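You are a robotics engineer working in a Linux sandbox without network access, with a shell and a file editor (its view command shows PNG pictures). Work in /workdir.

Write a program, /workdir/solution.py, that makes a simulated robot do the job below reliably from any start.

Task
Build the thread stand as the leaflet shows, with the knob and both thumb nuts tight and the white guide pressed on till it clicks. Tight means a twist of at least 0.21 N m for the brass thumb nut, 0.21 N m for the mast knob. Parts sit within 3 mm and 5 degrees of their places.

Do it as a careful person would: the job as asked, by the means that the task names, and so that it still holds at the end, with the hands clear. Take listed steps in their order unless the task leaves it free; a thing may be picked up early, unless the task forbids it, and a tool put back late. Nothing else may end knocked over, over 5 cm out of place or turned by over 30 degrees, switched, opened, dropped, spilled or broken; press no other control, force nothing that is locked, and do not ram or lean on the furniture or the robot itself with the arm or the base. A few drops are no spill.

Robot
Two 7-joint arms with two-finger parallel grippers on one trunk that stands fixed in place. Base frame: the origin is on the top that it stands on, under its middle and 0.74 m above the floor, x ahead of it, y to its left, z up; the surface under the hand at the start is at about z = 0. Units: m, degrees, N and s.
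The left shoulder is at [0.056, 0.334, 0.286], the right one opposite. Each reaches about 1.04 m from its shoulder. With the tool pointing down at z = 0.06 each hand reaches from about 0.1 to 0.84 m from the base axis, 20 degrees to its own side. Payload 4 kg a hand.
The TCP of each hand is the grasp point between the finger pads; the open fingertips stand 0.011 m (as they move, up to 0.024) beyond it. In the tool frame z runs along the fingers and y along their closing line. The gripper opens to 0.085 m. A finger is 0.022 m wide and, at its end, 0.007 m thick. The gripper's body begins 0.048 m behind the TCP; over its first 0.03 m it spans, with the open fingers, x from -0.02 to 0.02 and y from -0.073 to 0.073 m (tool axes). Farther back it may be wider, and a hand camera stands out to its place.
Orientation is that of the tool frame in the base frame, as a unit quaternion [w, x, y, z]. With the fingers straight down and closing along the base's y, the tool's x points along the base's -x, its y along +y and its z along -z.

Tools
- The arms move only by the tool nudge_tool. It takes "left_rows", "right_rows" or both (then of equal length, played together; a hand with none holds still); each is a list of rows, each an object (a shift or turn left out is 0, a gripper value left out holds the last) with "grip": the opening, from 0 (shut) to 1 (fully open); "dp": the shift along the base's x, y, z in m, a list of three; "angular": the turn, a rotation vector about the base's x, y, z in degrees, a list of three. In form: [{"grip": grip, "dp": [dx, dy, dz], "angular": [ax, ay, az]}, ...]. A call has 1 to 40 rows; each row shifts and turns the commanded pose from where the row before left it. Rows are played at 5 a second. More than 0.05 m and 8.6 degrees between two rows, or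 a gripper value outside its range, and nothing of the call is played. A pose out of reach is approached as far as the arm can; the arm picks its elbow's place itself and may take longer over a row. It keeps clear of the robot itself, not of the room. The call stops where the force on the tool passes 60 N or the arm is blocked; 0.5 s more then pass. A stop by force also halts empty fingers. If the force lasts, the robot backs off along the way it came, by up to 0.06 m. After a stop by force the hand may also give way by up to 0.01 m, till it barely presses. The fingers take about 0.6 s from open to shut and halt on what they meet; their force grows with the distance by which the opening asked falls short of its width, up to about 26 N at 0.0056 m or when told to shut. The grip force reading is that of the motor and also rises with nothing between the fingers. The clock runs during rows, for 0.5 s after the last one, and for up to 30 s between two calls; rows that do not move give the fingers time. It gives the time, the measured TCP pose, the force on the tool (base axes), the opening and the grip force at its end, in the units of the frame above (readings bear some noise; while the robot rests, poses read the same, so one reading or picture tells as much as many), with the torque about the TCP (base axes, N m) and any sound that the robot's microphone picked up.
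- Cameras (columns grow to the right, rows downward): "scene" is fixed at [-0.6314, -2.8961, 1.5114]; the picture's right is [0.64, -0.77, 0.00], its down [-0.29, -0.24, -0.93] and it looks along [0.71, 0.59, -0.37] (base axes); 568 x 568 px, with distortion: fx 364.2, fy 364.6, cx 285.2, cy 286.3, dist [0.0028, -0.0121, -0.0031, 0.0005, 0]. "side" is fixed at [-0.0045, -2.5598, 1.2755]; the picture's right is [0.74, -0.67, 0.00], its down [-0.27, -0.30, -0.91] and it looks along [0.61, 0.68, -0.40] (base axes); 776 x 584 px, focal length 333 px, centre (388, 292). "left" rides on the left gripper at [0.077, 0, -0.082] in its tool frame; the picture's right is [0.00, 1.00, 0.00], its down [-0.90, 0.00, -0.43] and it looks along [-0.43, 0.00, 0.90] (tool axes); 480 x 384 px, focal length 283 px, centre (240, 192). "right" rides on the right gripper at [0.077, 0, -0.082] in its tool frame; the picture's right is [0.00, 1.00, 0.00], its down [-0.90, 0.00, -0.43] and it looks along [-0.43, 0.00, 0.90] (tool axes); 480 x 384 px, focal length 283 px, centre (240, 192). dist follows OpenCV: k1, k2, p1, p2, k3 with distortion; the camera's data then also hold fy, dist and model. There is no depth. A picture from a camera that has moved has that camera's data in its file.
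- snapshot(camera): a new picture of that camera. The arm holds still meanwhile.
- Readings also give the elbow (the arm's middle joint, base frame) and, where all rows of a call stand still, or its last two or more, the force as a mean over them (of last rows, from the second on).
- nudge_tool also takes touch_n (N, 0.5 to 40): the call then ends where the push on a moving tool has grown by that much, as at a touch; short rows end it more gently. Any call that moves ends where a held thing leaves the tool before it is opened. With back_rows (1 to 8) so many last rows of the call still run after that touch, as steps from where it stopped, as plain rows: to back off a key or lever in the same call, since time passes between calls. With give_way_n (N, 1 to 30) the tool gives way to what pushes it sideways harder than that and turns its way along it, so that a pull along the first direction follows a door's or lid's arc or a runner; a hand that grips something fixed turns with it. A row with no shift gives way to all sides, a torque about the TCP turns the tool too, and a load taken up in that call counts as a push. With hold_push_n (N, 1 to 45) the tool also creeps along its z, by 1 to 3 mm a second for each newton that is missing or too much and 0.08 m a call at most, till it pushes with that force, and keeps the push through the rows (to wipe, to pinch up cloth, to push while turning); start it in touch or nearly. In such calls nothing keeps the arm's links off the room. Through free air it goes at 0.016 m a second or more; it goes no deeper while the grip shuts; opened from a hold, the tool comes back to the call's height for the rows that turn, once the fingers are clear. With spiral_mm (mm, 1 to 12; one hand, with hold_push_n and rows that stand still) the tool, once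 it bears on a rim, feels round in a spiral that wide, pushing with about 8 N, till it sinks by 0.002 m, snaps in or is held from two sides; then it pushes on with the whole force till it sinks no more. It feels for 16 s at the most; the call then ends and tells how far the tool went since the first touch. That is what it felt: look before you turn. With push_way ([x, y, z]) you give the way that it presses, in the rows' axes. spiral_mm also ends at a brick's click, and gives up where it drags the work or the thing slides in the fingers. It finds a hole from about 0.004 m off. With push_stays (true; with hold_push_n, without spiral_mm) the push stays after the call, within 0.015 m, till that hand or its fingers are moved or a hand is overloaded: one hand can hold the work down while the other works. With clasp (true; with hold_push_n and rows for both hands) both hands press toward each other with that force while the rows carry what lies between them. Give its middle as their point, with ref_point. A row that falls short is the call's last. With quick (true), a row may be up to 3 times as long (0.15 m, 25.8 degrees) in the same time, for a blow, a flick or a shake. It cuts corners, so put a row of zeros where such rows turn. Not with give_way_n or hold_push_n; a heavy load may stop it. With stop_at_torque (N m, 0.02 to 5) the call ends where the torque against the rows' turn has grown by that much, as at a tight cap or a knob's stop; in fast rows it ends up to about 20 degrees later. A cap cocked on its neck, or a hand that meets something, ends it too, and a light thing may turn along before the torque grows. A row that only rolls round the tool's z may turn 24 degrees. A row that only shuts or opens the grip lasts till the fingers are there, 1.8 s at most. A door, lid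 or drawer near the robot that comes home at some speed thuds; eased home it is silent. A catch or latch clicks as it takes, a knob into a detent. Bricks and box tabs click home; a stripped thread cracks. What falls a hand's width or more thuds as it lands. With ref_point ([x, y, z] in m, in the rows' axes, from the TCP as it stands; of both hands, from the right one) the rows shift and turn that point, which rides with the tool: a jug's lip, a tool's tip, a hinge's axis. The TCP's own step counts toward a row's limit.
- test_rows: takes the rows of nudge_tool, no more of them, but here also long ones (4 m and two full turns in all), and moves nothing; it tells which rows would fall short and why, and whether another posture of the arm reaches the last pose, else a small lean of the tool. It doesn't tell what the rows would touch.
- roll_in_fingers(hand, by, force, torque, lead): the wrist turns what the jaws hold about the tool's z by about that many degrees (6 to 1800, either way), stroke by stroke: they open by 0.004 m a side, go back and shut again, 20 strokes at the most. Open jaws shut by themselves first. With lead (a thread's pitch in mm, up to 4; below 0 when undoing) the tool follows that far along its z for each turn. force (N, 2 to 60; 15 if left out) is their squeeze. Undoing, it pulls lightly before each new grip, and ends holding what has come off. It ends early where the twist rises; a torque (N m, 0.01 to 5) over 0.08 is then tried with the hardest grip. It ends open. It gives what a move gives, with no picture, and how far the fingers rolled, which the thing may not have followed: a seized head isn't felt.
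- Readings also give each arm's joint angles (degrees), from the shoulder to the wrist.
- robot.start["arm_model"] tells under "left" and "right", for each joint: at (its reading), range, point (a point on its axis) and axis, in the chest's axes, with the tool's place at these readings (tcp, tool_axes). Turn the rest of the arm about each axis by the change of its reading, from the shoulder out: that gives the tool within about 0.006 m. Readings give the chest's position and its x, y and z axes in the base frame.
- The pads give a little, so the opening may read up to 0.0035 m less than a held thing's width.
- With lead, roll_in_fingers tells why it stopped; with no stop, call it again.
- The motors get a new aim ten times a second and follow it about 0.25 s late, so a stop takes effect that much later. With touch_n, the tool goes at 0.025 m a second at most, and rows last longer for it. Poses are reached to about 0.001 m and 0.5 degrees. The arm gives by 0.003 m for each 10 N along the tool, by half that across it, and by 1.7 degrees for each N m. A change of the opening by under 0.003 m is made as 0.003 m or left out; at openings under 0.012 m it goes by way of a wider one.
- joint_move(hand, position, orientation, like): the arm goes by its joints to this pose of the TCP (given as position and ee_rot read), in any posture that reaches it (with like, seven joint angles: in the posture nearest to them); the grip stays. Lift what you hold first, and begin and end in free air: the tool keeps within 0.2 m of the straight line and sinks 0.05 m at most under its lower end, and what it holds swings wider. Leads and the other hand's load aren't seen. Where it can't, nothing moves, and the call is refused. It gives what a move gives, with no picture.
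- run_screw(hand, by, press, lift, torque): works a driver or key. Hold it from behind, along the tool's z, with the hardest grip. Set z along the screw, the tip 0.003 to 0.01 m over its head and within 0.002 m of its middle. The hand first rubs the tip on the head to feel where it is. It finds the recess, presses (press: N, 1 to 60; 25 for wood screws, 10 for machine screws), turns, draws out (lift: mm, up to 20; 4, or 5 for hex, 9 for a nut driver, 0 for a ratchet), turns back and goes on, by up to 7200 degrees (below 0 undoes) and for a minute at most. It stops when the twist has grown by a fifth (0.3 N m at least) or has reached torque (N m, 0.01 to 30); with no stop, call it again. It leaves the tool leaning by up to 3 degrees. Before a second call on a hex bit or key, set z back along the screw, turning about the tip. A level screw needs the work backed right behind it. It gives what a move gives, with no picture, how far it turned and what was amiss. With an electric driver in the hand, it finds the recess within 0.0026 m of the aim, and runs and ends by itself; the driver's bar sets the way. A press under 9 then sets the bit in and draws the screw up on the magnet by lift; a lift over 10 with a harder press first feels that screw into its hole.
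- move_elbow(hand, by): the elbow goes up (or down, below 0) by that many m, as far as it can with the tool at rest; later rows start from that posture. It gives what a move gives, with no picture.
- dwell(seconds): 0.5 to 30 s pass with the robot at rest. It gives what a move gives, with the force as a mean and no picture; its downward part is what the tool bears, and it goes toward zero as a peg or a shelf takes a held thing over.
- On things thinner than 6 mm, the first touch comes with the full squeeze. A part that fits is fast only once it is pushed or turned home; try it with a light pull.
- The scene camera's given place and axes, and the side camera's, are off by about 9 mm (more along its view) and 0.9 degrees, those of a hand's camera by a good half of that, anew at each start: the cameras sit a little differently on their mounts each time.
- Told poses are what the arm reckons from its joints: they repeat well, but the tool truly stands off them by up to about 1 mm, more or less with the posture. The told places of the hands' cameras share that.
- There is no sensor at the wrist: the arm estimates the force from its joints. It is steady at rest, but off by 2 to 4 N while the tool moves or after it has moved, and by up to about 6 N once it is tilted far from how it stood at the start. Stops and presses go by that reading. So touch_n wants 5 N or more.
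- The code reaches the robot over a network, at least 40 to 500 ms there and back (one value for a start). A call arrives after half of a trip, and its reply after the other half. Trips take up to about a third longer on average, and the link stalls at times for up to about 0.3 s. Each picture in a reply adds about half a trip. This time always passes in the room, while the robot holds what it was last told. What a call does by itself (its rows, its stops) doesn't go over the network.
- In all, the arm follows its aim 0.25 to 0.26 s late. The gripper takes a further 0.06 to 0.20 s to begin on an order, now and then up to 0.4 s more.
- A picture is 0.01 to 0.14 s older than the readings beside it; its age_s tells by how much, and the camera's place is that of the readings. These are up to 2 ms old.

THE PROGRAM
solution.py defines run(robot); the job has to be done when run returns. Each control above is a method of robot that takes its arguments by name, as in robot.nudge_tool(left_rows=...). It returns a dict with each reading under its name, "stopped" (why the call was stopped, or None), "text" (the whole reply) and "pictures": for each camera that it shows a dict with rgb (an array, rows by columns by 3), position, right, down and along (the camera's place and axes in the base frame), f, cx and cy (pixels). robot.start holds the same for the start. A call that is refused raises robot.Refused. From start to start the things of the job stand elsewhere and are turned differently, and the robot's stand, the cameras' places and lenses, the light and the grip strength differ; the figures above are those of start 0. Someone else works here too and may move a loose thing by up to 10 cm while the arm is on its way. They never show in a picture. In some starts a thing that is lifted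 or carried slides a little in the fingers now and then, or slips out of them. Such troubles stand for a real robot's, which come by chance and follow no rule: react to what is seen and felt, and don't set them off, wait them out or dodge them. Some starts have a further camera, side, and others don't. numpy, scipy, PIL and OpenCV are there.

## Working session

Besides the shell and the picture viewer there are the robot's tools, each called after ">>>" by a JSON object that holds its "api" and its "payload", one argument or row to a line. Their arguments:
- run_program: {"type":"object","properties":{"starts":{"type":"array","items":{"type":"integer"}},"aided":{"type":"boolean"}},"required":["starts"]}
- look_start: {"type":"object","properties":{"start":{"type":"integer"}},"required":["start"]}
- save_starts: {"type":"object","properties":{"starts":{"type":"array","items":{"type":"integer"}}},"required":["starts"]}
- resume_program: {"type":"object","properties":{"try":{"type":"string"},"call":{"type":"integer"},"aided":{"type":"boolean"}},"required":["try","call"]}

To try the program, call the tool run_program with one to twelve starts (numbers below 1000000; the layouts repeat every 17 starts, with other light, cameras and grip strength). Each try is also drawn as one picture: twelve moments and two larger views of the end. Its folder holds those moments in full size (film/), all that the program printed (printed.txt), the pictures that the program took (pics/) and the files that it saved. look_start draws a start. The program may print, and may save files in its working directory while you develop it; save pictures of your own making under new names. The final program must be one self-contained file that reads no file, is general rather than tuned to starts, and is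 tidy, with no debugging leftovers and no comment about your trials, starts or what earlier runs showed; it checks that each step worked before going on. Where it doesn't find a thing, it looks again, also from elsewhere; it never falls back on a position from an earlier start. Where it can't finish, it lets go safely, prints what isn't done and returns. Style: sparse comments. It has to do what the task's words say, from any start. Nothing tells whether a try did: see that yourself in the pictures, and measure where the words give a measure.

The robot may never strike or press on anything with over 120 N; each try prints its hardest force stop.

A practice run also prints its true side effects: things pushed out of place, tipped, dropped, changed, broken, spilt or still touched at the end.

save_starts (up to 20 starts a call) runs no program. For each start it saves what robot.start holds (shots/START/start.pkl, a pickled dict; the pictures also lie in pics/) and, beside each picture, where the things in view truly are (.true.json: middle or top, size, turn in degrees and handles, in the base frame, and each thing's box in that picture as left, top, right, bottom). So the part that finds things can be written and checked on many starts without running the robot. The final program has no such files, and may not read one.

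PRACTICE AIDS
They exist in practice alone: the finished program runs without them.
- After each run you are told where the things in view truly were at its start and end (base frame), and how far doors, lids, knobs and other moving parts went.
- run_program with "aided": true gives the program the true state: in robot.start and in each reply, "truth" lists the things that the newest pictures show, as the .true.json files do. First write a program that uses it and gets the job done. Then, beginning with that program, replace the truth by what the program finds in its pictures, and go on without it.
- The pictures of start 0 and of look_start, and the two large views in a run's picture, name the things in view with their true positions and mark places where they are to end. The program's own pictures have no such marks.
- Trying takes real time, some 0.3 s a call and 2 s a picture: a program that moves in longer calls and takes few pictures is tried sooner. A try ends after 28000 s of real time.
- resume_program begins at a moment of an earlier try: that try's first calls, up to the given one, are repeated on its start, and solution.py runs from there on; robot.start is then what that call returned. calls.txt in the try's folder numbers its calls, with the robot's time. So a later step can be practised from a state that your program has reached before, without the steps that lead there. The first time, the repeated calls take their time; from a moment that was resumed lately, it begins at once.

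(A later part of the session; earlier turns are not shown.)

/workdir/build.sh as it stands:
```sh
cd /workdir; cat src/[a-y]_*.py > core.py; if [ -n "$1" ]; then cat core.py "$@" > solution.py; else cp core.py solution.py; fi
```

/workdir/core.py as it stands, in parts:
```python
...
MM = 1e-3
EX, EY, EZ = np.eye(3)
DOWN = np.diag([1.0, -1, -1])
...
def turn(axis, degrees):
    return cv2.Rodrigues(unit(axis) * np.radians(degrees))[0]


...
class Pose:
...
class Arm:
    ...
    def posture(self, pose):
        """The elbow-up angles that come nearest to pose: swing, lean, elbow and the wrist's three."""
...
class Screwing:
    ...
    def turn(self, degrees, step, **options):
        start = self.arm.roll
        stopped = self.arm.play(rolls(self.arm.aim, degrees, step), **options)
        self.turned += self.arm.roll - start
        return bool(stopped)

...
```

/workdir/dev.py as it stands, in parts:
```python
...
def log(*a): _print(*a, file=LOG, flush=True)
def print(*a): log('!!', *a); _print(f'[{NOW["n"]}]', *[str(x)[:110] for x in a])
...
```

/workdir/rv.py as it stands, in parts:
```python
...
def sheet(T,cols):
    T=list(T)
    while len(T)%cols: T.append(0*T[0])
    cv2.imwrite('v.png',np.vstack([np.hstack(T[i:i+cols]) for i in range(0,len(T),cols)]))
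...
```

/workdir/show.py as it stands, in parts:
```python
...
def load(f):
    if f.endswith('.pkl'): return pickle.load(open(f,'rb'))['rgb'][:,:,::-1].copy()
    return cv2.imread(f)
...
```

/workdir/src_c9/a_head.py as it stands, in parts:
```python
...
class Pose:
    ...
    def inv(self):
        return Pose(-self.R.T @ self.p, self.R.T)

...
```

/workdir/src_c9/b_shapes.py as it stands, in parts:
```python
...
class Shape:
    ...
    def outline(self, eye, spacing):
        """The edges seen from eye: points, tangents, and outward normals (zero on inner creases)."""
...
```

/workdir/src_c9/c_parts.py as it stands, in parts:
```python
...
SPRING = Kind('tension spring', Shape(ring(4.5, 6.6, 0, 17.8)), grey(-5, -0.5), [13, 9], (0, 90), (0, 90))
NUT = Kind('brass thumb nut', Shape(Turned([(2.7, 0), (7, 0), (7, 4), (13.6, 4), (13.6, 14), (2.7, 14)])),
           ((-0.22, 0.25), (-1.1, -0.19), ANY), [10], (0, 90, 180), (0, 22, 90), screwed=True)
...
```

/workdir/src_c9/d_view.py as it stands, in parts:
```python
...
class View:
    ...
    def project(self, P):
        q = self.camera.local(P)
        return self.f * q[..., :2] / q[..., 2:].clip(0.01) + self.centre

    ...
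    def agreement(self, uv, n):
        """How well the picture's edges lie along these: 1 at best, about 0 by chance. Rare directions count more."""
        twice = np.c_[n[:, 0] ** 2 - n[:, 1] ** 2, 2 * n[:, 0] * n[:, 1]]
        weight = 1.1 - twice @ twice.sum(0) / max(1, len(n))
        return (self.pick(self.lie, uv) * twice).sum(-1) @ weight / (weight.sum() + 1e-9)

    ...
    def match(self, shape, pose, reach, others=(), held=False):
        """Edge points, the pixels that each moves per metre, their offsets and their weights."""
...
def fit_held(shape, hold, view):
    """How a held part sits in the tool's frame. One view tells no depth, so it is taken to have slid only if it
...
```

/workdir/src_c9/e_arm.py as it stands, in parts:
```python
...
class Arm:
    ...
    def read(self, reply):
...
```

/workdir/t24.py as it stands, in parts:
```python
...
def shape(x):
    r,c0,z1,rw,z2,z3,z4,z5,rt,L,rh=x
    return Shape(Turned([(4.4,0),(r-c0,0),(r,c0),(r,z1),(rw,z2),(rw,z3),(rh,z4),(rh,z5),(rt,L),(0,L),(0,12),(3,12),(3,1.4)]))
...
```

```bash
cd /workdir && sed -n 404,592p runs/024_start51/log.txt | sed -e 's/ J3,7.*e0\.[0-9]*//' -e 's/brass thumb //g' | cut -c1-150 | grep -v "^   view"
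```

```text
STEP 8 nut after call 290 t625.2 cpu 78
   #291 t629.1 r15 [-477.7, -296.1, 291.1] F[2.0, -0.7, 1.7] w36.5  
   #292 t633.3 l17 [233.3, -139.6, 92.7] F[0.5, 2.1, 2.3] w85.3  
 check: True nut [261.0, -184.6, -1.8] t1 s0.91 | true-est [0.7, -0.6, -0.2] t0 
 plan: left cost 44 tilt 15 tool [-5.0, 0.0, 28.8] w 27.2 to [-80.0, -200.0, -9.0] 
   #294 t636.8 l2 [251.3, -170.5, 63.7] F[0.3, 1.7, 0.7] w41.5  
 pinpoint: [-0.2, 0.1, 0.0] 0.6deg like 0.87 
   #296 t640.0 l12 [258.0, -180.0, 20.9] F[0.9, 0.1, 2.1] w41.5 {'touch_n': 9} 
   #297 t641.1 l1 [258.6, -179.9, 20.4] F[-0.7, -0.6, 0.7] w28.0  
   #298 t642.5 l4 [258.5, -180.6, 50.8] F[1.5, 1.2, -3.0] w28.0  
   #299 t646.2 l15 [-82.9, -195.5, 44.8] F[0.9, 1.3, 0.4] w28.0  
 fit_held: [0.4, 0.2, 0.4] [-0.1, -1.4, 0.1] e0.77 true-est [1.0, -0.4, 0.6] tilt 1 
   #301 t648.6 l8 [-83.0, -194.5, 23.3] F[0.3, 0.8, 1.4] w28.0 {'touch_n': 7} 
 lower: left -0.1 of 0.0, off [0.2, 0.6] 
   #302 t649.6 l1 [-83.0, -194.5, 23.3] F[0.5, 0.8, 1.9] w36.7  
   #303 t650.8 l3 [-90.0, -183.7, 66.9] F[0.9, 1.7, -0.8] w36.7  
 check: True nut [-79.1, -199.8, -2.1] t1 s0.90 | true-est [0.6, -0.5, 0.1] t0 
   #305 t656.0 l21 [286.5, 356.1, 331.6] F[0.8, 0.3, -1.0] w36.7  
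   #306 t659.2 r12 [-105.6, -199.2, 102.8] F[1.3, 0.3, 1.9] w85.3  
 check: True nut [-79.1, -200.3, -1.7] t1 s0.89 | true-est [0.3, -0.2, -0.3] t0 
 plan: right cost 21 tilt 0 tool [0.0, 0.0, 29.4] w 27.2 to [66.0, -52.0, 50.8] 
   #308 t661.2 r2 [-77.7, -201.7, 65.6] F[1.3, -0.8, 1.7] w41.5  
 pinpoint: [0.3, -0.9, -0.4] 1.2deg like 0.94 
   #310 t664.4 r12 [-79.4, -201.8, 20.7] F[1.0, -1.2, 1.4] w41.5 {'touch_n': 9} 
   #311 t665.7 r1 [-79.8, -202.1, 20.0] F[1.2, -0.7, 1.8] w27.5  
   #312 t667.1 r4 [-80.0, -201.8, 50.7] F[1.6, 0.8, 0.2] w27.5  
   #313 t668.4 r22 [-62.8, -191.9, 153.7] F[1.4, 0.9, 2.1] w0.0  {'stopped': 'row 4 (: the held thing left the tool; the commanded pose is now th', 's
!! the nut slipped out
   #314 t669.6 r1 [-62.8, -192.3, 153.7] F[1.5, 1.4, 2.0] w41.5  
   #315 t670.9 r3 [-62.4, -192.1, 184.1] F[1.3, -0.7, 0.6] w41.5  
   #316 t674.2 r13 [-78.8, -208.8, 227.4] F[1.7, 0.3, 0.8] w85.3  
 seek: nut [-117.7, -251.1, -2.0] t1 s0.84 
   #318 t675.8 r3 [-111.0, -225.0, 102.8] F[2.2, 0.0, 0.8] w85.3  
 check: False nut [-117.5, -252.5, -2.1] t2 s0.87 
   #320 t679.2 r12 [-118.6, -252.4, 106.6] F[0.7, 0.9, 1.8] w85.3  
 check: False nut [-117.9, -252.1, -2.8] t1 s0.89 
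 plan: right cost 30 tilt 0 tool [0.0, 0.0, 29.4] w 27.2 to [66.0, -52.0, 50.8] 
   #322 t681.2 r4 [-117.4, -253.1, 64.3] F[0.3, 0.8, 2.2] w40.8  
 pinpoint: [-0.1, 0.0, -0.1] 0.5deg like 0.88 
   #324 t684.4 r12 [-117.0, -252.3, 19.8] F[0.4, -0.3, 1.1] w40.8 {'touch_n': 9} 
   #325 t685.6 r1 [-117.0, -252.4, 19.9] F[0.7, -0.5, 1.4] w27.2  
   #326 t687.0 r4 [-117.7, -252.3, 50.2] F[1.4, -0.5, 2.0] w27.2  
   #327 t688.2 r40 [-110.9, -249.2, 154.4] F[2.5, -0.2, 1.2] w0.0  {'stopped': 'row 4 (: the held thing left the tool; the commanded pose is now th', 
!! the nut slipped out
   #328 t689.4 r1 [-111.1, -249.4, 154.0] F[2.7, 0.0, 0.5] w41.5  
   #329 t690.6 r3 [-111.5, -250.2, 184.4] F[2.2, -0.7, 0.0] w41.5  
   #330 t693.2 r10 [-117.6, -260.1, 227.9] F[2.9, 0.6, 0.0] w85.3  
 seek: nut [-125.4, -210.1, -2.0] t0 s0.87 
   #332 t694.9 r4 [-119.0, -183.6, 102.7] F[1.8, 1.3, 1.3] w85.3  
 check: True nut [-125.4, -210.2, -2.1] t1 s0.89 
 plan: right cost 26 tilt 0 tool [0.0, 0.0, 29.4] w 27.2 to [66.0, -52.0, 50.8] 
   #334 t696.9 r2 [-126.8, -210.4, 65.7] F[1.3, 0.4, 0.4] w40.8  
 pinpoint: [0.0, -0.1, -0.1] 0.3deg like 0.83 
   #336 t700.1 r12 [-125.5, -210.4, 20.4] F[1.2, -0.4, 1.1] w40.8 {'touch_n': 9} 
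   #337 t701.2 r1 [-125.4, -210.4, 20.7] F[1.5, -0.4, 1.4] w28.0  
   #338 t702.8 r4 [-125.1, -210.3, 50.8] F[1.2, -1.5, -0.1] w28.0  
   #339 t710.5 r35 [67.6, -52.1, 105.7] F[2.0, -0.2, 1.5] w28.0  
 fit_held: [-0.2, -0.1, 4.7] [0.3, 1.5, -0.0] e0.62  
   #341 t711.5 r1 [65.2, -52.8, 104.7] F[2.5, -0.1, -0.1] w28.0  
 fit_held: [-0.6, 0.1, -0.5] [-0.1, -1.1, -0.0] e0.53  
 true_place: [0.1, 0.1, 0.0] 
   #343 t714.2 r10 [65.7, -51.6, 86.6] F[5.6, 0.6, 1.2] w27.5 {'touch_n': 7} 
 lower: left 1.2 of 7.7, off [0.1, -0.2] 
   #344 t715.8 r5 [65.4, -50.2, 108.1] F[2.0, -0.3, 1.9] w27.5  
   #345 t716.6 r1 [65.3, -51.5, 107.5] F[1.6, 0.0, 1.2] w27.5  
 fit_held: [-0.4, 0.3, -0.3] [-0.4, 0.3, -0.0] e0.70  
 true_place: [0.2, 0.4, 0.0] 
   #347 t719.8 r12 [65.2, -51.0, 86.5] F[3.2, -0.8, 3.2] w27.2 {'touch_n': 7} 
 lower: left 1.3 of 7.7, off [0.1, 0.0] 
   #348 t721.4 r5 [65.1, -50.3, 106.8] F[1.8, 0.3, 0.5] w27.2  
   #349 t722.2 r1 [65.3, -50.6, 106.3] F[2.2, 0.3, 0.4] w27.2  
 fit_held: [-0.7, -0.1, -0.6] [0.1, 0.7, 0.0] e0.68  
 true_place: [0.5, 0.4, 0.0] 
   #351 t725.4 r12 [65.0, -50.8, 86.6] F[1.5, -1.6, 4.4] w27.2 {'touch_n': 7} 
 lower: left 2.1 of 7.7, off [0.1, -0.3] 
   #352 t726.8 r4 [65.0, -50.8, 86.6] F[1.8, -1.2, 4.4] w27.2 {'hold_push_n': 5} 
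   #353 t734.4 r18 [65.3, -52.7, 85.2] F[2.4, -1.3, 4.3] w27.2 {'hold_push_n': 5, 'stop_at_torque': 0.45} 
   #354 t735.2 r1 [65.3, -52.7, 85.2] F[4.3, -1.3, 2.8] w27.2  
   #355 t741.7 r15 [65.3, -50.2, 83.1] F[-0.5, -4.8, 2.5] w28.0  
   #356 t746.8 r12 [65.3, -53.3, 82.8] F[3.4, -5.6, 0.4] w28.0 {'stop_at_torque': 0.28} 
   #357 t753.7 r15 [65.1, -50.0, 82.8] F[0.1, -2.8, 1.9] w27.5  
   #358 t758.8 r12 [65.0, -53.3, 82.3] F[2.1, -4.8, 1.3] w27.5 {'stop_at_torque': 0.28} 
   #359 t765.7 r15 [65.3, -50.3, 83.1] F[0.6, -3.2, 2.2] w27.2  
   #360 t770.8 r12 [65.4, -53.0, 82.7] F[3.8, -5.8, 0.5] w27.2 {'stop_at_torque': 0.28} 
   #361 t777.9 r15 [65.5, -50.3, 83.6] F[3.0, -2.6, 2.0] w28.0  
   #362 t782.9 r12 [65.4, -52.9, 83.1] F[4.3, -4.3, 1.3] w27.5 {'stop_at_torque': 0.28} 
   #363 t789.8 r15 [65.5, -50.5, 82.7] F[1.6, -3.8, 2.0] w28.0  
   #364 t796.2 r12 [65.5, -53.0, 82.5] F[1.4, -6.7, 1.6] w28.0 {'stop_at_torque': 0.28} 
   #365 t803.5 r15 [65.8, -50.7, 88.5] F[0.1, -2.3, 5.1] w14.5  
!! the nut has come off
   #366 t805.4 r1 [65.8, -50.9, 89.9] F[2.4, 1.3, 1.1] w40.8  
   #367 t806.6 r3 [66.2, -49.8, 113.2] F[2.6, 0.3, -0.3] w40.8  
   #368 t812.9 r28 [-125.5, -218.1, 228.3] F[-0.2, 1.5, 1.5] w85.3  
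 seek: nut [65.3, -53.1, 57.7] t1 s0.66 
   #370 t816.3 r10 [-477.7, -295.2, 290.9] F[1.7, 0.2, -0.1] w85.3  
   #371 t820.5 l14 [73.8, -26.6, 163.7] F[-0.3, 1.8, 0.9] w85.3  
 check: True nut [65.8, -52.6, 57.7] t1 s0.66R 
 plan: left cost 19 tilt 0 tool [0.0, 0.0, 29.4] w 27.2 to [66.0, -52.0, 50.8] 
   #373 t823.2 l2 [66.3, -52.6, 125.3] F[1.8, -0.2, 0.1] w41.5  
 pinpoint: [-0.9, 1.3, -1.5] 0.3deg like 0.74 
   #375 t826.4 l12 [66.9, -50.8, 78.7] F[-0.7, 2.2, 0.9] w41.5 {'touch_n': 9} 
   #376 t827.5 l1 [67.0, -51.0, 79.0] F[-0.4, 2.8, 1.0] w27.5  
   #377 t828.8 l4 [67.0, -52.0, 118.8] F[2.6, 2.4, -0.1] w0.0  {'stopped': 'row 4 (: the held thing left the tool; the commanded pose is now th', 'sto
!! the nut did not come up
   #378 t830.0 l1 [67.4, -51.7, 118.5] F[0.4, 0.0, 1.4] w41.5  
   #379 t831.0 l2 [67.0, -51.7, 148.9] F[1.1, 3.1, 0.3] w41.5  
   #380 t832.5 l2 [65.8, -59.3, 227.8] F[1.7, 0.7, 1.4] w85.3  
 seek: nut [65.1, -52.6, 57.6] t0 s0.86 
   #382 t834.2 l2 [65.7, -25.7, 162.7] F[1.4, 0.2, 1.2] w85.3  
 check: True nut [65.4, -52.0, 57.3] t0 s0.86R 
 plan: left cost 24 tilt 0 tool [0.0, 0.0, 26.9] w 27.2 to [66.0, -52.0, 50.8] 
   #384 t835.7 l2 [65.2, -52.4, 121.7] F[-0.8, 0.2, -0.7] w41.5  
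 pinpoint: [-0.3, 0.5, -1.7] 0.9deg like 0.76 
   #386 t838.8 l12 [65.0, -50.8, 75.4] F[1.1, 0.7, 1.0] w41.5 {'touch_n': 9} 
   #387 t840.5 l1 [66.0, -51.1, 75.7] F[2.6, 1.0, 0.3] w27.2  
   #388 t842.3 l4 [65.3, -52.2, 116.5] F[0.8, 2.3, 1.9] w0.0  {'stopped': 'row 4 (: the held thing left the tool; the commanded pose is now th', 'stop
!! the nut did not come up
   #389 t843.5 l1 [65.4, -51.7, 116.1] F[1.4, 0.5, 0.2] w41.5  
   #390 t844.7 l3 [65.3, -51.5, 146.4] F[1.3, 0.9, -1.5] w41.5  
   #391 t846.3 l2 [65.4, -59.7, 227.9] F[1.4, 1.4, 1.3] w85.3  
 seek: nut [63.0, -54.0, 55.4] t1 s0.87 
   #393 t847.9 l2 [62.6, -26.7, 161.0] F[3.0, -1.2, 0.8] w85.3  
 check: True nut [63.0, -55.2, 55.3] t0 s0.87R 
 plan: left cost 26 tilt 0 tool [0.0, 0.0, 23.9] w 27.2 to [66.0, -52.0, 50.8] 
   #395 t850.4 l7 [62.5, -55.2, 117.0] F[1.7, 0.9, 1.1] w40.8  
 pinpoint: [0.2, 1.4, -0.7] 1.1deg like 0.76 
   #397 t853.6 l12 [64.5, -54.1, 71.5] F[1.5, -0.7, 1.3] w40.8 {'touch_n': 9} 
   #398 t855.0 l1 [64.5, -54.1, 71.6] F[1.2, -0.7, 1.6] w27.2  
   #399 t856.4 l4 [61.7, -50.3, 105.0] F[-1.7, 0.6, -20.2] w27.5  
   #400 t863.0 l29 [67.5, -52.9, 98.4] F[3.1, 1.2, -15.5] w27.2  
 fit_held: [0.0, -0.0, 8.1] [-0.1, -0.6, -0.0] e0.54  
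   #402 t864.0 l1 [65.0, -52.4, 104.8] F[3.7, 0.7, -16.7] w27.2  
 fit_held: [0.4, 0.1, 0.4] [-0.3, -1.0, -0.0] e0.53  
 true_place: [0.2, -1.0, 0.0] 
   #404 t866.2 l12 [68.4, -55.0, 95.0] F[3.5, -0.6, -13.7] w27.2 {'touch_n': 7} {'stopped': 'row 7 (: the force on the tool changed by as much as was 
 lower: left 11.2 of 7.7, off [2.5, -0.7] 
   #405 t867.6 l4 [68.4, -54.8, 95.1] F[3.8, -0.7, -13.9] w27.2 {'hold_push_n': 5} 
   #406 t869.1 l19 [69.6, -58.2, 106.5] F[1.6, 0.6, -0.2] w0.0 {'hold_push_n': 5, 'stop_at_torque': 0.45} {'stopped': 'row 3 (: the held thing left th
   #407 t869.9 l1 [69.4, -57.5, 105.3] F[1.4, 0.6, 0.3] w0.0  
   #408 t872.4 l4 [65.8, -52.2, 104.4] F[1.6, 0.0, 0.4] w0.0  
!! the nut has come off
   #409 t873.6 l1 [65.8, -52.2, 104.3] F[1.8, -0.2, 0.6] w41.5  
   #410 t874.8 l3 [65.9, -52.2, 134.7] F[0.8, 0.3, 0.0] w41.5  
   #411 t879.9 l22 [63.4, -62.8, 227.0] F[1.7, -1.8, -1.1] w85.3  
 seek: nut [69.2, -56.2, 62.3] t33 s0.56 
   #413 t881.5 l2 [68.9, -28.8, 167.0] F[0.2, 0.6, 0.7] w85.3  
 check: True nut [68.8, -55.5, 62.1] t32 s0.56LR 
 plan: left cost 33 tilt 15 tool [-5.0, 0.0, 28.8] w 27.2 to [-80.0, -200.0, -9.0] (2s)
   #415 t885.5 l5 [78.8, -72.6, 125.7] F[1.7, -0.3, 0.0] w41.5  
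 pinpoint: [-1.0, 1.7, 0.3] 0.4deg like 0.41 
   #417 t888.7 l12 [73.0, -59.4, 82.5] F[-0.2, -0.5, 2.9] w41.5 {'touch_n': 9} 
   #418 t890.4 l1 [72.9, -59.2, 82.8] F[0.9, -0.3, 0.6] w27.5  
   #419 t891.9 l4 [69.5, -55.7, 99.0] F[-0.8, -1.3, -20.1] w27.2  
   #420 t893.4 l8 [9.0, -141.7, 165.5] F[0.6, -1.5, -2.2] w0.0  {'stopped': 'row 4 (: the held thing left the tool; the commanded pose is now th', 'st
!! the nut slipped out
   #421 t894.6 l1 [11.8, -140.0, 164.1] F[1.5, 0.1, 0.4] w41.5  
   #422 t895.5 l2 [9.5, -141.3, 194.6] F[2.3, 0.0, -0.7] w41.5  
   #423 t897.4 l6 [69.0, -61.7, 226.9] F[0.0, -1.3, 0.1] w85.3  
```

```bash
cd /workdir && grep -E "#(33[89]|35[3-9]|36[0-8]) t" runs/024_start51/log.txt | cut -c1-100; cat src/d_view.py | sed -n '/^def robust_step/,$p'; python3 - <<'E'
import pickle,glob
for f in sorted(glob.glob('/workdir/runs/024_start51/v*.pkl')):
    d=pickle.load(open(f,'rb'))
    n=d['extra']['now']['n']
    if 338<n<372: print(f[-8:],n,d['joints'],[(o['centre'],o['tilt']) for o in d['truth'] if 'nut' in o['name']])
E
```

```text
   #338 t702.8 r4 [-125.1, -210.3, 50.8] F[1.2, -1.5, -0.1] w28.0 J3,7 27,-73 e0.56  
   #339 t710.5 r35 [67.6, -52.1, 105.7] F[2.0, -0.2, 1.5] w28.0 J3,7 -17,135 e0.43  
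   #353 t734.4 r18 [65.3, -52.7, 85.2] F[2.4, -1.3, 4.3] w27.2 J3,7 19,-125 e0.44 {'hold_push_n': 5,
   #354 t735.2 r1 [65.3, -52.7, 85.2] F[4.3, -1.3, 2.8] w27.2 J3,7 19,-125 e0.44  
   #355 t741.7 r15 [65.3, -50.2, 83.1] F[-0.5, -4.8, 2.5] w28.0 J3,7 -37,122 e0.41  
   #356 t746.8 r12 [65.3, -53.3, 82.8] F[3.4, -5.6, 0.4] w28.0 J3,7 33,-122 e0.42 {'stop_at_torque':
   #357 t753.7 r15 [65.1, -50.0, 82.8] F[0.1, -2.8, 1.9] w27.5 J3,7 -34,122 e0.42  
   #358 t758.8 r12 [65.0, -53.3, 82.3] F[2.1, -4.8, 1.3] w27.5 J3,7 31,-123 e0.42 {'stop_at_torque':
   #359 t765.7 r15 [65.3, -50.3, 83.1] F[0.6, -3.2, 2.2] w27.2 J3,7 -38,121 e0.42  
   #360 t770.8 r12 [65.4, -53.0, 82.7] F[3.8, -5.8, 0.5] w27.2 J3,7 33,-123 e0.42 {'stop_at_torque':
   #361 t777.9 r15 [65.5, -50.3, 83.6] F[3.0, -2.6, 2.0] w28.0 J3,7 -32,123 e0.42  
   #362 t782.9 r12 [65.4, -52.9, 83.1] F[4.3, -4.3, 1.3] w27.5 J3,7 47,-119 e0.41 {'stop_at_torque':
   #363 t789.8 r15 [65.5, -50.5, 82.7] F[1.6, -3.8, 2.0] w28.0 J3,7 -44,120 e0.41  
   #364 t796.2 r12 [65.5, -53.0, 82.5] F[1.4, -6.7, 1.6] w28.0 J3,7 43,-120 e0.41 {'stop_at_torque':
   #365 t803.5 r15 [65.8, -50.7, 88.5] F[0.1, -2.3, 5.1] w14.5 J3,7 -43,120 e0.41  
   #366 t805.4 r1 [65.8, -50.9, 89.9] F[2.4, 1.3, 1.1] w40.8 J3,7 -43,121 e0.41  
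   #367 t806.6 r3 [66.2, -49.8, 113.2] F[2.6, 0.3, -0.3] w40.8 J3,7 -43,122 e0.42  
   #368 t812.9 r28 [-125.5, -218.1, 228.3] F[-0.2, 1.5, 1.5] w85.3 J3,7 -11,-72 e0.62  
def robust_step(J, r, weight, scale, offset, sigma):
    """One Gauss-Newton step under a Cauchy loss and a Gaussian prior."""
    x = np.zeros(len(sigma))
    for _ in range(6):
        Jw = J.T * weight / (1 + ((r - J @ x) / scale) ** 2)
        x = np.linalg.solve(Jw @ J + np.diag(sigma ** -2.0), Jw @ r - offset / sigma ** 2)
    return x


class View:
    def __init__(self, picture, arm):
        self.arm, self.tool, self.width = arm, arm.pose, arm.width
        self.rgb, self.f = np.asarray(picture['rgb']), picture['f']
        self.centre = np.array([picture['cx'], picture['cy']]) - 0.5
        U, _, V = np.linalg.svd(np.column_stack([picture[k] for k in ('right', 'down', 'along')]))
        self.told = Pose(picture['position'], U @ V)
        self.image = cv2.GaussianBlur(16 * np.sqrt(self.rgb.astype(np.float32) + 8), (0, 0), 0.7)
        gx, gy = (cv2.Scharr(self.image, -1, *d, scale=1 / 32) for d in ((1, 0), (0, 1)))
        xx, yy, xy = (gx * gx).sum(2), (gy * gy).sum(2), (gx * gy).sum(2)
        self.grain = np.sqrt(np.percentile(xx + yy, 40))
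        self.lie = np.dstack([xx - yy, 2 * xy]) / (xx + yy + (2.5 * self.grain) ** 2)[..., None]
        logs = np.log(cv2.GaussianBlur(self.rgb.astype(np.float32), (0, 0), 0.9) + 4)
        self.colour = logs - logs[..., 1:2] * np.float32([1, 0, 1])
        self.colour = self.colour[..., [0, 2, 1]]
        self.remount()
        self.mask_fingers()

    def project(self, P):
        q = self.camera.local(P)
        return self.f * q[..., :2] / q[..., 2:].clip(0.01) + self.centre

    def ray(self, uv):
        d = (np.asarray(uv) - self.centre) / self.f
        return unit(np.concatenate([d, np.ones_like(d[..., :1])], -1)) @ self.camera.R.T

    def at_height(self, uv, z):
        d, eye = self.ray(uv), self.camera.p
        return eye + d * (z - eye[2]) / d[..., 2:].clip(max=-0.05)

    def remount(self):
        self.camera = self.told * self.arm.mount

    def mask_fingers(self):
        self.free = np.zeros(self.rgb.shape[:2], np.uint8)
        self.free[3:-3, 3:-3] = 1
        for corners in Boxes(fingers(self.width, self.width)).corners:
            hull = cv2.convexHull(np.round(self.project(self.tool(corners))).astype(np.int32))
            cv2.fillConvexPoly(self.free, hull, 0)
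        self.free = cv2.erode(self.free, np.ones((5, 5), np.uint8))

    def pick(self, image, uv):
        pixel = np.round(uv).astype(int)
        return image[pixel[..., 1].clip(0, image.shape[0] - 1), pixel[..., 0].clip(0, image.shape[1] - 1)]

    def sees(self, P, others=()):
        seen = self.pick(self.free, self.project(P)) > 0
        if seen.any() and others:
            eye = self.camera.p
            middles = np.array([thing.middle for thing in others]) - eye
            misses = (middles ** 2).sum(1) - ((unit(P[seen] - eye) @ middles.T) ** 2).max(0)
            for thing, miss in zip(others, misses):
                if miss < thing.shape.radius ** 2:
                    seen &= ~thing.shape.hides(thing.pose.local(P), thing.pose.local(eye))
        return seen

    def hull(self, shape, pose):
        return cv2.convexHull(self.project(pose(shape.hull)).astype(np.float32))[:, 0]

    def outline(self, shape, pose, others=(), held=False):
        """The visible edges: their points, pixels and image normals, and the share that is in sight."""
        eye = self.camera.p
        spacing = max(2 * norm(eye - pose(shape.middle)) / self.f, shape.radius / 30)
        P, T, N = shape.outline(pose.local(eye), spacing)
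        P, T = pose(P), T @ pose.R.T
        seen = (abs(self.project(P) - self.centre) < self.centre - 3).all(1) if held else self.sees(P, others)
        if shape is BARE_PLATE:
            seen &= N.any(1)
        P, T = P[seen], T[seen]
        uv = self.project(P)
        return P, uv, unit(self.project(P + 1e-4 * T) - uv)[:, ::-1] * [1, -1], seen.sum() / max(1, len(seen))

    def agreement(self, uv, n):
        """How well the picture's edges lie along these: 1 at best, about 0 by chance. Rare directions count more."""
        twice = np.c_[n[:, 0] ** 2 - n[:, 1] ** 2, 2 * n[:, 0] * n[:, 1]]
        weight = 1.1 - twice @ twice.sum(0) / max(1, len(n))
        return (self.pick(self.lie, uv) * twice).sum(-1) @ weight / (weight.sum() + 1e-9)

    def slide(self, shape, pose, others, span, held=False):
        """The best agreement as the outline slides by up to span times its size, and that shift."""
        _, uv, n, _ = self.outline(shape, pose, others, held)
        if len(uv) < 8:
            return 0, np.zeros(2)
        reach = min(16, round(span * self.size(shape, pose.p)))
        shifts = grid(*[np.arange(-reach, reach + 1, 1 + reach // 7)] * 2)
        few = slice(None, None, 1 + len(uv) // 120)
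        scores = self.agreement(uv[few] + shifts[:, None], n[few])
        return scores.max(), shifts[scores.argmax()]

    def tinted(self, kind, colour):
        low, high = (kind.tint.T + self.arm.wood).astype(np.float32)
        return (np.minimum(colour - low, high - colour) / np.float32([0.04, 0.04, 0.2]) + 0.5).clip(0, 1).min(-1)

    def size(self, shape, point):
        return self.f * shape.radius / norm(point - self.camera.p)

    def free_of(self, leaflet):
        return cv2.fillConvexPoly(self.free.copy(), np.round(self.hull(leaflet.shape, leaflet.pose)).astype(np.int32), 0)

    def bars(self, kind, free):
        """The pixels and bearings at which two straight edges run side by side, as far apart and as long as the part."""
        along, across = np.arange(-60, 61) * 5 * MM, np.arange(-200, 201) * 1.5 * MM
        plane, found = grid(along, across, [0]).reshape(len(along), -1, 3), []
        reach = abs(along[40:81, None])
        kernel = (reach < 0.046) / 19 - (reach > 0.069) * 0.05
        for yaw in range(0, 180, 3):
            frame = Pose(self.at_height(self.centre, 0.02), turn(EZ, yaw))
            uv = self.project(frame(plane))
            x, y = unit(np.gradient(uv, axis=0)).transpose(2, 0, 1)
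            edge = (self.pick(self.lie, uv) * np.dstack([y * y - x * x, -2 * x * y])).sum(-1) * self.pick(free, uv)
            line = cv2.dilate(cv2.filter2D(edge.clip(0) ** 2, -1, kernel), np.ones((1, 3)))
            pair = np.max([np.minimum(np.roll(line, k, 1), np.roll(line, -k, 1))
                           for k in round(kind.width / (3 * MM)) + np.arange(3)], 0)
            peaks = (pair >= cv2.dilate(pair, np.ones((21, 21)))) & (pair > 0.2)
            found += [(-score, yaw, *pixel) for score, pixel in zip(pair[peaks], uv[peaks])]
        bars = []
        for _, yaw, *pixel in sorted(found):
            if all(norm(other - pixel) > 20 or abs(wrap(yaw - way, 180)) > 20 for other, way in bars):
                bars.append((np.array(pixel), yaw))
        return bars

    def spots(self, kind, free):
        """The pixels round which the picture has most of this kind's colour."""
        tint = self.tinted(kind, self.colour) * free
        size = self.size(kind.shape, self.at_height(self.centre, 0.02)) / 2
        tint = cv2.resize(tint, None, fx=0.5, fy=0.5, interpolation=cv2.INTER_AREA)
        peak = cv2.GaussianBlur(tint, (0, 0), 0.4 * size) - 0.8 * cv2.GaussianBlur(tint, (0, 0), size)
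        rows, cols = np.nonzero((peak >= cv2.dilate(peak, np.ones((int(size) | 1,) * 2))) & (peak > 0.09))
        return [(pixel, None) for pixel in 2 * np.c_[cols, rows][np.argsort(-peak[rows, cols])] + 0.5]

    def cover(self, kind, pose, slide=0):
        """How well the kind's colour fills its silhouette and ends there, at the best shift (in its own sizes)."""
        hull = self.hull(kind.shape, pose)
        hull = np.vstack([hull, hull[:1]])
        arc = np.r_[0, np.cumsum(norm(np.diff(hull, axis=0)))]
        rim = np.column_stack([np.interp(np.arange(24) / 24 * arc[-1], arc, c) for c in hull.T])
        out = unit(np.roll(rim, -1, 0) - np.roll(rim, 1, 0))[:, ::-1] * [1, -1]
        breadth = ((rim - rim.mean(0)) * out).sum(1).min()
        rings = rim + out * breadth * np.array([-0.55, -0.2, 0.25])[:, None, None]
        ticks = np.linspace(-1, 1, 9 if slide else 1) * slide * self.size(kind.shape, pose.p)
        shifts = grid(ticks, ticks)
        uv = rings + shifts[:, None, None]
        free = self.pick(self.free, uv)
        tint = (self.tinted(kind, self.pick(self.colour, uv)) * free).sum(2) / free.sum(2).clip(12)
        scores = tint @ ([0.2, 0.2, 0] if kind.turns else [0.5, 0.5, -0.8]) - 1e-4 * norm(shifts)
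        return scores.max(), shifts[scores.argmax()]

    def offsets(self, uv, n, reach, mix):
        """How far along each normal the nearest strong edge lies, and how much it counts."""
        s = np.arange(-reach - 1, reach + 1.01, 0.5)
        line, side = uv[:, None] + s[:, None] * n[:, None], n[:, None, ::-1] * [1, -1]
        profile = sum(sample(self.image, line + k * side) for k in (-1, 0, 1)) @ mix / 3
        slope = norm(profile[:, 2:] - profile[:, :-2])
        before, here, after = slope[:, :-2], slope[:, 1:-1], slope[:, 2:]
        merit = np.sqrt(here) * ((here >= before) & (here > after)) * np.exp(-0.5 * (s[2:-2] / reach) ** 2)
        best = np.arange(len(uv)), merit.argmax(1)
        a, b, c = before[best], here[best], after[best]
        offset = s[2:-2][best[1]] + (0.25 * (a - c) / (a - 2 * b + c - 1e-6)).clip(-0.5, 0.5)
        return offset, (merit[best] > 0) * b ** 2 / (b ** 2 + (3 * self.grain) ** 2)

    def match(self, shape, pose, reach, others=(), held=False):
        """Edge points, the pixels that each moves per metre, their offsets and their weights."""
        P, uv, n, _ = self.outline(shape, pose, others, held)
        if len(P) < 8:
            return np.zeros((0, 3)), np.zeros((0, 3)), np.zeros(0), np.zeros(0)
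        mix = np.array([[1], [-1], [0]]) if shape is BARE_PLATE else np.eye(3)
        offset, weight = self.offsets(uv, n, reach, mix)
        q = self.camera.local(P)
        gain = np.c_[n, -(n * q[:, :2]).sum(1) / q[:, 2]] * self.f / q[:, 2:]
        return P, gain @ self.camera.R.T, offset, weight * min(8, 300 / len(P))


def fit(shape, seed, views, shift, tilt, frame=np.eye(3), reaches=(3, 2, 1.5), others=(), held=False, start=None):
    """Fits a pose to the edges; shift (mm) and tilt (degrees) tell how far it may leave seed along frame's axes."""
    pivot = seed.local(views[0].tool.p) if held else shape.middle
    sigma = np.r_[np.broadcast_to(shift, 3) * MM, np.radians(np.broadcast_to(tilt, 3))] + 1e-7
    pose = start or seed
    for reach in reaches:
        centre = pose(pivot)
        P, gain, r, weight = map(np.concatenate, zip(*[v.match(shape, pose, reach, others, held) for v in views]))
        J = np.c_[gain @ frame, np.cross(P - centre, gain) @ frame]
        offset = np.r_[(centre - seed(pivot)) @ frame, np.radians(rotation_vector(pose.R @ seed.R.T)) @ frame]
        x = robust_step(J, r, weight, reach / 3, offset, sigma)
        pose = pose.turned(cv2.Rodrigues(frame @ x[3:])[0], centre).shifted(frame @ x[:3])
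    return pose


def fit_held(shape, hold, view):
    """How a held part sits in the tool's frame. One view tells no depth, so it is taken to have slid only if it
    plainly has, and then downward or along the fingers."""
    tool, seeds = view.tool, []
    slides = np.vstack([np.outer(np.arange(-9, 16) * MM, way) for way in (EZ, -tool.R[2] * [1, 0, 1])])
    for pitch in range(-21, 22, 3):
        swung = hold.turned(turn(EY, pitch), np.zeros(3))
        P, _, n, _ = view.outline(shape, tool * swung, held=True)
        scores = view.agreement(view.project(P[::2] + (slides @ tool.R.T)[:, None]), n[::2])
        scores -= 12 * norm(slides) + 0.006 * abs(pitch)
        seeds.append((scores.max(), swung.shifted(slides[scores.argmax()])))
    frame = tool.R @ turn(EY, -43)
    near, far = (fit(shape, tool * seed, [view], (0.6, 0.15, 0.1), (0.3, 1, 0.3), frame, held=True)
                 for seed in (hold, max(seeds, key=lambda s: s[0])[1]))
    P, uv, n, _ = view.outline(shape, near, held=True)
    apart = abs(((view.project(far(near.local(P))) - uv) * n).sum(1)).mean()
    gain = view.agreement(*view.outline(shape, far, held=True)[1:3]) - view.agreement(uv, n)
    return tool.inv() * (far if apart > 1.6 and gain > 0.15 else near)
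v092.pkl 340 [ 38.4  70.5 -17.4  21.5  16.6  88.8 135.4] []
v093.pkl 342 [ 38.   68.4 -17.3  26.4  16.9  85.3 134.4] []
v094.pkl 346 [ 37.9  68.8 -17.6  25.   16.4  86.4 134.5] []
v095.pkl 350 [ 38.2  68.9 -17.3  24.9  16.7  86.6 134.3] []
v096.pkl 369 [ 16.9  37.5 -10.6  66.8   6.5  76.3 -71.7] []
```

```bash
cd /workdir && cat rv.py | head -40; cat cz.py | head -5; cat > t44.py <<'E'
import re,glob
import numpy as np
# J3 swing during screwing and elbow bend
import pickle
for f in sorted(glob.glob('runs/02[014]_start*/log.txt')+glob.glob('runs/018_start*/log.txt')):
    L=open(f).read().split('\n'); step=None; rows={}
    for l in L:
        if l.startswith('STEP'): step=int(l.split()[1])
        m=re.match(r"\s+#(\d+) t([\d.]+) ([lr])(\d+) \[(.*?)\] F\[(.*?)\] w([\d.]+) J3,7 (-?\d+),(-?\d+) e([\d.]+) \{'stop_at_torque': 0.2[38]\}",l)
        if m: rows.setdefault((step,m[3]),[]).append((int(m[8]),float(m[10]),*map(float,m[6].split(','))))
    print(f[5:-8].replace('_start','s'),' '.join(f"{s}{h}:e{np.median(np.array(r)[:,1]):.2f},J{abs(np.array(r)[:,0]).max():.0f}" for (s,h),r in rows.items()))
E
python3 t44.py
```

```text
"""load logged views with their state"""
from dsl import *
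kinds={k.name:k for k in LOOSE+[r[0] for r in RACKED]}
def P(p): return p and Pose(*p)
def load(run,n):
    d=raw(f'{run}/v{n:03d}.pkl'); a=FA(d['hand']); a.mount=Pose(*d['mount']); a.wood=d['cast']; a.pose=Pose(*d['tcp']); a.width=d['width']
    v=View(d,a); v.tag=d['tag']; v.number=n; v.truth=d['truth']; v.t=d['t']; e=v.state=d['extra']
    B=v.bench=Bench(); B.board=B.rack.pose=B.stools.pose=P(e['board']); B.base.pose=P(e['base']); B.leaflet.pose=P(e['leaflet'])
    for nm,p,le,ra,se,la in e['parts']:
        t=Thing(kinds[nm],P(p),le,ra); t.seat=P(se); B.parts.append(t)
    v.held=e['load'] and B.parts[e['load'][0]]; v.hold=e['load'] and P(e['load'][1]); v.grasp=e['load'] and grasps(v.held.kind)[e['load'][4]][1]
    return v
def tags(run): return [(k+1,pickle.load(open(f,'rb'))['tag']) for k,f in enumerate(sorted(glob.glob(run+'/v[0-9]*.pkl')))]
def sheet(T,cols):
    T=list(T)
    while len(T)%cols: T.append(0*T[0])
    cv2.imwrite('v.png',np.vstack([np.hstack(T[i:i+cols]) for i in range(0,len(T),cols)]))
def full(v,scale=1,over=True):
    im=cv2.resize(np.ascontiguousarray(v.rgb[:,:,::-1]),None,fx=scale,fy=scale,interpolation=cv2.INTER_CUBIC)
    for t in v.bench.things() if over else ():
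        if t.kind in(LEAFLET,STOOLS,RACK): continue
        for p in (v.outline(t.shape,t.pose,(),t is v.held)[1]+.5)*scale-.5: cv2.circle(im,(int(p[0]*8),int(p[1]*8)),5,(255,255,0),-1,cv2.LINE_AA,3)
    cv2.putText(im,f'{v.number} {v.tag}',(3,13),0,.5,(0,255,255),1); return im
if __name__=='__main__':
    run=glob.glob(f'runs/{sys.argv[1]}')[0]
    sheet([full(load(run,abs(int(n))),float(sys.argv[3]),int(n)>0) for n in sys.argv[4:]],int(sys.argv[2]))
"""cz.py cols size RUN:view:kindprefix[:half_mm] ..: crops round the (true or estimated) part, plain and overlaid"""
from rv import *
T=[]; S=int(sys.argv[2])
for a in sys.argv[3:]:
    r,n,k,*h=a.split(':'); v=load('runs/'+r.replace('s','_start'),int(n)); C=[t for t in v.bench.parts if k in t.kind.name and t.pose and not t.seat]
018s1 7r:e0.49,J65 8l:e0.49,J66 18l:e0.65,J84
018s12 
018s13 7l:e0.52,J69 8r:e0.43,J44 18l:e0.61,J91
018s15 7r:e0.53,J70 8r:e0.46,J59 18l:e0.67,J87
018s16 7r:e0.51,J58 8r:e0.43,J43 18l:e0.60,J91
018s2 7r:e0.51,J65 8r:e0.41,J44 18l:e0.61,J79
018s5 7r:e0.52,J69 8l:e0.53,J69 18l:e0.67,J88
018s9 
020s17 
020s20 7r:e0.53,J67 8l:e0.50,J61
020s21 7l:e0.53,J69 8r:e0.42,J36 18l:e0.64,J77
020s23 7l:e0.51,J66 8l:e0.52,J62 18r:e0.58,J48
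020s24 7r:e0.53,J67 8l:e0.53,J68 18r:e0.58,J45
020s25 7r:e0.53,J62 8l:e0.50,J62 18l:e0.62,J86
020s26 7r:e0.49,J63 8r:e0.42,J46 18l:e0.62,J90
020s27 
020s28 7l:e0.52,J69 8l:e0.51,J64
020s29 7r:e0.58,J67 8l:e0.52,J68 18l:e0.63,J91
020s30 
021s35 7r:e0.49,J67 8l:e0.50,J64 18l:e0.61,J82
021s36 7r:e0.50,J68 8r:e0.42,J45 18l:e0.59,J85
021s37 7l:e0.51,J68 8l:e0.50,J66
021s38 7r:e0.51,J63 8r:e0.42,J47 18l:e0.60,J93
021s39 7r:e0.53,J67 8l:e0.51,J68 18l:e0.65,J91
021s41 7l:e0.54,J71 8l:e0.55,J68 18l:e0.66,J91
021s43 7r:e0.50,J63 8l:e0.50,J66
021s47 7r:e0.51,J68 8r:e0.42,J40 18l:e0.63,J92
021s48 7l:e0.54,J69 8l:e0.52,J66 18l:e0.61,J91
021s49 7l:e0.52,J66 8l:e0.50,J68 18l:e0.61,J87
021s50 7r:e0.54,J60 8r:e0.42,J42 18l:e0.63,J88
024s51 7r:e0.50,J65 8r:e0.42,J47
024s52 
024s53 7r:e0.51,J65 8r:e0.42,J43 18l:e0.60,J80
024s54 7l:e0.51,J66 8l:e0.50,J66 18l:e0.61,J88
024s55 7r:e0.50,J65 8r:e0.43,J45 18l:e0.62,J89
024s57 7r:e0.53,J69 8l:e0.50,J64
024s58 7l:e0.53,J71 8l:e0.52,J69 18r:e0.58,J44
024s59 7r:e0.52,J69 8r:e0.46,J59 18l:e0.65,J85
024s61 7l:e0.51,J66 8r:e0.46,J60
024s62 7l:e0.58,J66 8l:e0.52,J66 18l:e0.62,J88
024s63 7r:e0.52,J68 8r:e0.46,J60 18l:e0.64,J92
```

```bash
cd /workdir && export OMP_NUM_THREADS=1 && sh build.sh && cat t26.py && cat mock.py | head -60 && cat > t45.py <<'E'
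from rv import *
import core
d=pickle.load(open('runs/024_start51/state7.pkl','rb'))
class R: start={**d['start'],**d['now']['last']}
arms={h:Arm(R,h) for h in('left','right')}
for c in ((.509,.127),(.474,.092),(.439,.127),(.474,.162)):
    b=Pose((*c,.009),turn(EZ,45))
    print(c,[[round(a.posture(Pose(b(np.array(p)*MM),DOWN))[2]) for a in arms.values()] for p in((-66,-52,82),(66,-52,82),(0,32,295))])
for r in sorted(glob.glob('runs/02[14]_start*')):
    d=pickle.load(open(r+'/state0.pkl','rb')); R.start={**d['start'],**d['now']['last']}; arms={h:Arm(R,h) for h in('left','right')}; b=Pose(*d['base'])
    print(r[5:],b.p[:2].round(3),[[round(a.posture(Pose(b(np.array(p)*MM),DOWN))[2]) for a in arms.values()] for p in((-66,-52,82),(66,-52,82),(0,32,295))])
E
python3 t45.py
```

```text
"""whole build on the kinematic mock with perfect perception"""
from t20 import *
import core as C
class M(mock.Mock):
    def nudge_tool(s,**k):
        h='left' if 'left_rows' in k else 'right'; r=super().nudge_tool(**k)
        w=s.want
        if w and r[h+'_gripper_width']<w and s.hand==h: s.st[h+'_gripper_width']=r[h+'_gripper_width']=w
        if k.get('hold_push_n',0)>20: r['heard']='snap'
        if 'stop_at_torque' in k and 'hold_push_n' not in k:
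            s.k+=1
            if s.k>8: r['stopped']='torque'
        return r
class V:
    def __init__(s,arm): s.arm=arm; s.tool=arm.pose
Arm.look=lambda a:V(a)
Keeper.check=lambda s,t,v:True; Keeper.watch=lambda *a:False; Handler.pinpoint=lambda s,t,v:t.pose; C.fit_held=lambda sh,h,v:h
Builder.true_place=lambda *a:np.zeros(3); Builder.seat_in=lambda *a:(1,0)
_sk=[-6,0]*99; Builder.skew=lambda *a:_sk.pop(0)
_lo=Handler.lower
def lo(s,tool,left):
    if s.load.thing.kind.screwed and left: _lo(s,tool.up(left-.002),0); s.robot.k=0; return left-.002
    return _lo(s,tool,left)
Handler.lower=lo
_d=Space.detour
def det(s,*a):
    t=time.time(); r=_d(s,*a); print(f' D{r and len(r)}({time.time()-t:.0f}s)',end=''); return r
Space.detour=det
_take=Handler.take
def take(s,t,P):
    s.robot.want=P.grasp.width; s.robot.hand=P.arm.hand
    if P.cost>62 or not P.goal.final: print(f" {t.kind.name[-8:]}:{P.arm.hand[0]}{P.cost:.0f}t{P.grasp.tilt}"+('' if P.goal.final else f'>{np.round(s.bench.board.local(P.goal.pose.p)[:2]/MM).astype(int)}'),end='',flush=True)
    _take(s,t,P)
Handler.take=take
_lg=Handler.let_go
def lg(s,p): s.robot.want=0; return _lg(s,p)
Handler.let_go=lg
for s in map(int,sys.argv[1:]):
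    S,b=setup(s); m=M(s); m.want=m.k=0; B=Builder(m); B.bench=b
    for t in b.parts[:9]: t.racked=True
    g=[t for t in b.parts if t.kind is GUIDE][0]
    if angle(g.pose.z,EZ)<60:
        R=turn(EZ,70)@turn(EY,90); g.pose=b.settled(g.shape,Pose(g.middle-R@g.shape.middle,R))
    for a in B.arms.values(): a.swing_to(PARKED[a.hand])
    t0=time.time(); print('s',s,end='')
    try: B.build(); B.clear_off()
    except Trouble as e: print('STOP',e)
    print(f' | robot {m.t:.0f}s calls {m.calls} cpu {time.time()-t0:.0f}s',flush=True)
"""Kinematic stand-in for quick checks of the logic (no physics; pictures replayed or blank)."""
import pickle,numpy as np
from scipy.spatial.transform import Rotation as Rot
import lib0
class Refused(Exception): pass
class Mock:
    Refused=Refused
    def __init__(s,start=0,render=None):
        s.start=pickle.load(open(f'shots/{start}/start.pkl','rb')); s.st=dict(s.start); s.render=render; s.t=0; s.calls=0
        s.P={h:(np.array(s.st[h+'_position']),lib0.q2R(s.st[h+'_ee_rot'])) for h in('left','right')}
    def out(s):
        s.calls+=1
        for h,(p,R) in s.P.items():
            s.st[h+'_position']=p.tolist(); s.st[h+'_ee_rot']=lib0.R2q(R); s.st[h+'_joint angles']=lib0.like(h,p,R)
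        s.st['t']=round(s.t,1); s.st['stopped']=None; return dict(s.st)
    def nudge_tool(s,left_rows=None,right_rows=None,**k):
        for h,rows in(('left',left_rows),('right',right_rows)):
            if not rows: continue
            assert len(rows)<=40
            for r in rows:
                p,R=s.P[h]; d=np.array(r.get('dp',[0,0,0])); w=np.array(r.get('angular',[0,0,0]))
                roll=np.linalg.norm(d)<1e-9 and np.linalg.norm(np.cross(w,R[:,2]))<.05
                assert np.linalg.norm(d)<=.05 and np.linalg.norm(w)<=(24 if roll else 8.6),(d,w)
                s.P[h]=(p+d,Rot.from_rotvec(w,degrees=True).as_matrix()@R)
                if 'grip' in r: s.st[h+'_gripper_width']=r['grip']*.085
            s.t+=.2*len(rows)+.7
        return s.out()
    def joint_move(s,hand,position,orientation,like=None):
        s.P[hand]=(np.array(position),lib0.q2R(orientation)); s.t+=8; return s.out()
    def snapshot(s,camera):
        p,R=s.P[camera]; C=R@lib0.CAM_R
        pic=dict(position=p+R@lib0.CAM_P,right=C[:,0],down=C[:,1],along=C[:,2],f=283.,cx=240,cy=192)
        pic['rgb']=s.render(pic); return {'pictures':{camera:pic}}
(0.509, 0.127) [[87, 75], [77, 25], [80, 23]]
(0.474, 0.092) [[89, 87], [82, 50], [83, 46]]
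(0.439, 0.127) [[100, 87], [92, 50], [92, 45]]
(0.474, 0.162) [[98, 75], [88, 27], [89, 19]]
021_start35 [0.51  0.127] [[87, 75], [77, 25], [80, 23]]
021_start36 [0.509 0.127] [[87, 75], [77, 26], [80, 23]]
021_start37 [0.474 0.092] [[89, 87], [82, 50], [83, 46]]
021_start38 [0.473 0.163] [[98, 75], [88, 26], [89, 19]]
021_start39 [0.439 0.127] [[100, 87], [93, 50], [92, 45]]
021_start41 [0.439 0.127] [[100, 87], [93, 50], [92, 45]]
021_start43 [0.474 0.163] [[98, 75], [88, 26], [89, 19]]
021_start47 [0.474 0.163] [[98, 75], [88, 26], [89, 18]]
021_start48 [0.474 0.163] [[98, 75], [88, 26], [89, 19]]
021_start49 [0.474 0.092] [[89, 87], [82, 50], [83, 47]]
021_start50 [0.474 0.163] [[98, 75], [88, 26], [89, 19]]
024_start51 [0.509 0.127] [[87, 75], [77, 26], [80, 23]]
024_start52 [0.509 0.127] [[87, 75], [77, 26], [80, 23]]
024_start53 [0.509 0.127] [[87, 75], [77, 25], [80, 23]]
024_start54 [0.473 0.091] [[89, 87], [82, 50], [83, 47]]
024_start55 [0.474 0.162] [[98, 75], [88, 27], [89, 19]]
024_start57 [0.474 0.092] [[89, 87], [82, 50], [83, 46]]
024_start58 [0.439 0.126] [[100, 87], [93, 51], [92, 45]]
024_start59 [0.474 0.092] [[89, 87], [82, 50], [83, 46]]
024_start61 [0.473 0.091] [[89, 87], [82, 50], [83, 47]]
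024_start62 [0.474 0.092] [[89, 87], [82, 50], [83, 47]]
024_start63 [0.438 0.127] [[100, 87], [93, 51], [92, 45]]
```

```bash
cd /workdir && export OMP_NUM_THREADS=1 && cat > t46.py <<'E'
from rv import *
T=[]
for a in sys.argv[1:]:
    r,n=a.split(':'); v=load('runs/'+r.replace('s','_start'),int(n))
    h0=v.grasp.tool.inv(); h1=fit_held(v.held.shape,v.hold,v)
    c=v.project((v.tool*v.hold)(v.held.shape.middle)); k=4; H=45
    for h in (None,v.hold,h1):
        M=np.array([[k,0,k*(H-c[0])],[0,k,k*(H-c[1])]]); im=cv2.warpAffine(np.ascontiguousarray(v.rgb[:,:,::-1]),M,(2*H*k,2*H*k),flags=cv2.INTER_CUBIC)
        if h:
            P_,uv,nn,_=v.outline(v.held.shape,v.tool*h,(),True); print(round(v.agreement(uv,nn),2),end=' ')
            for p in uv@M[:,:2].T+M[:,2]: cv2.circle(im,(int(p[0]*8),int(p[1]*8)),7,(255,255,0),-1,cv2.LINE_AA,3)
        T.append(im)
sheet(T,3)
E
python3 t46.py 024s51:92
```

```text
0.24 0.62 
```

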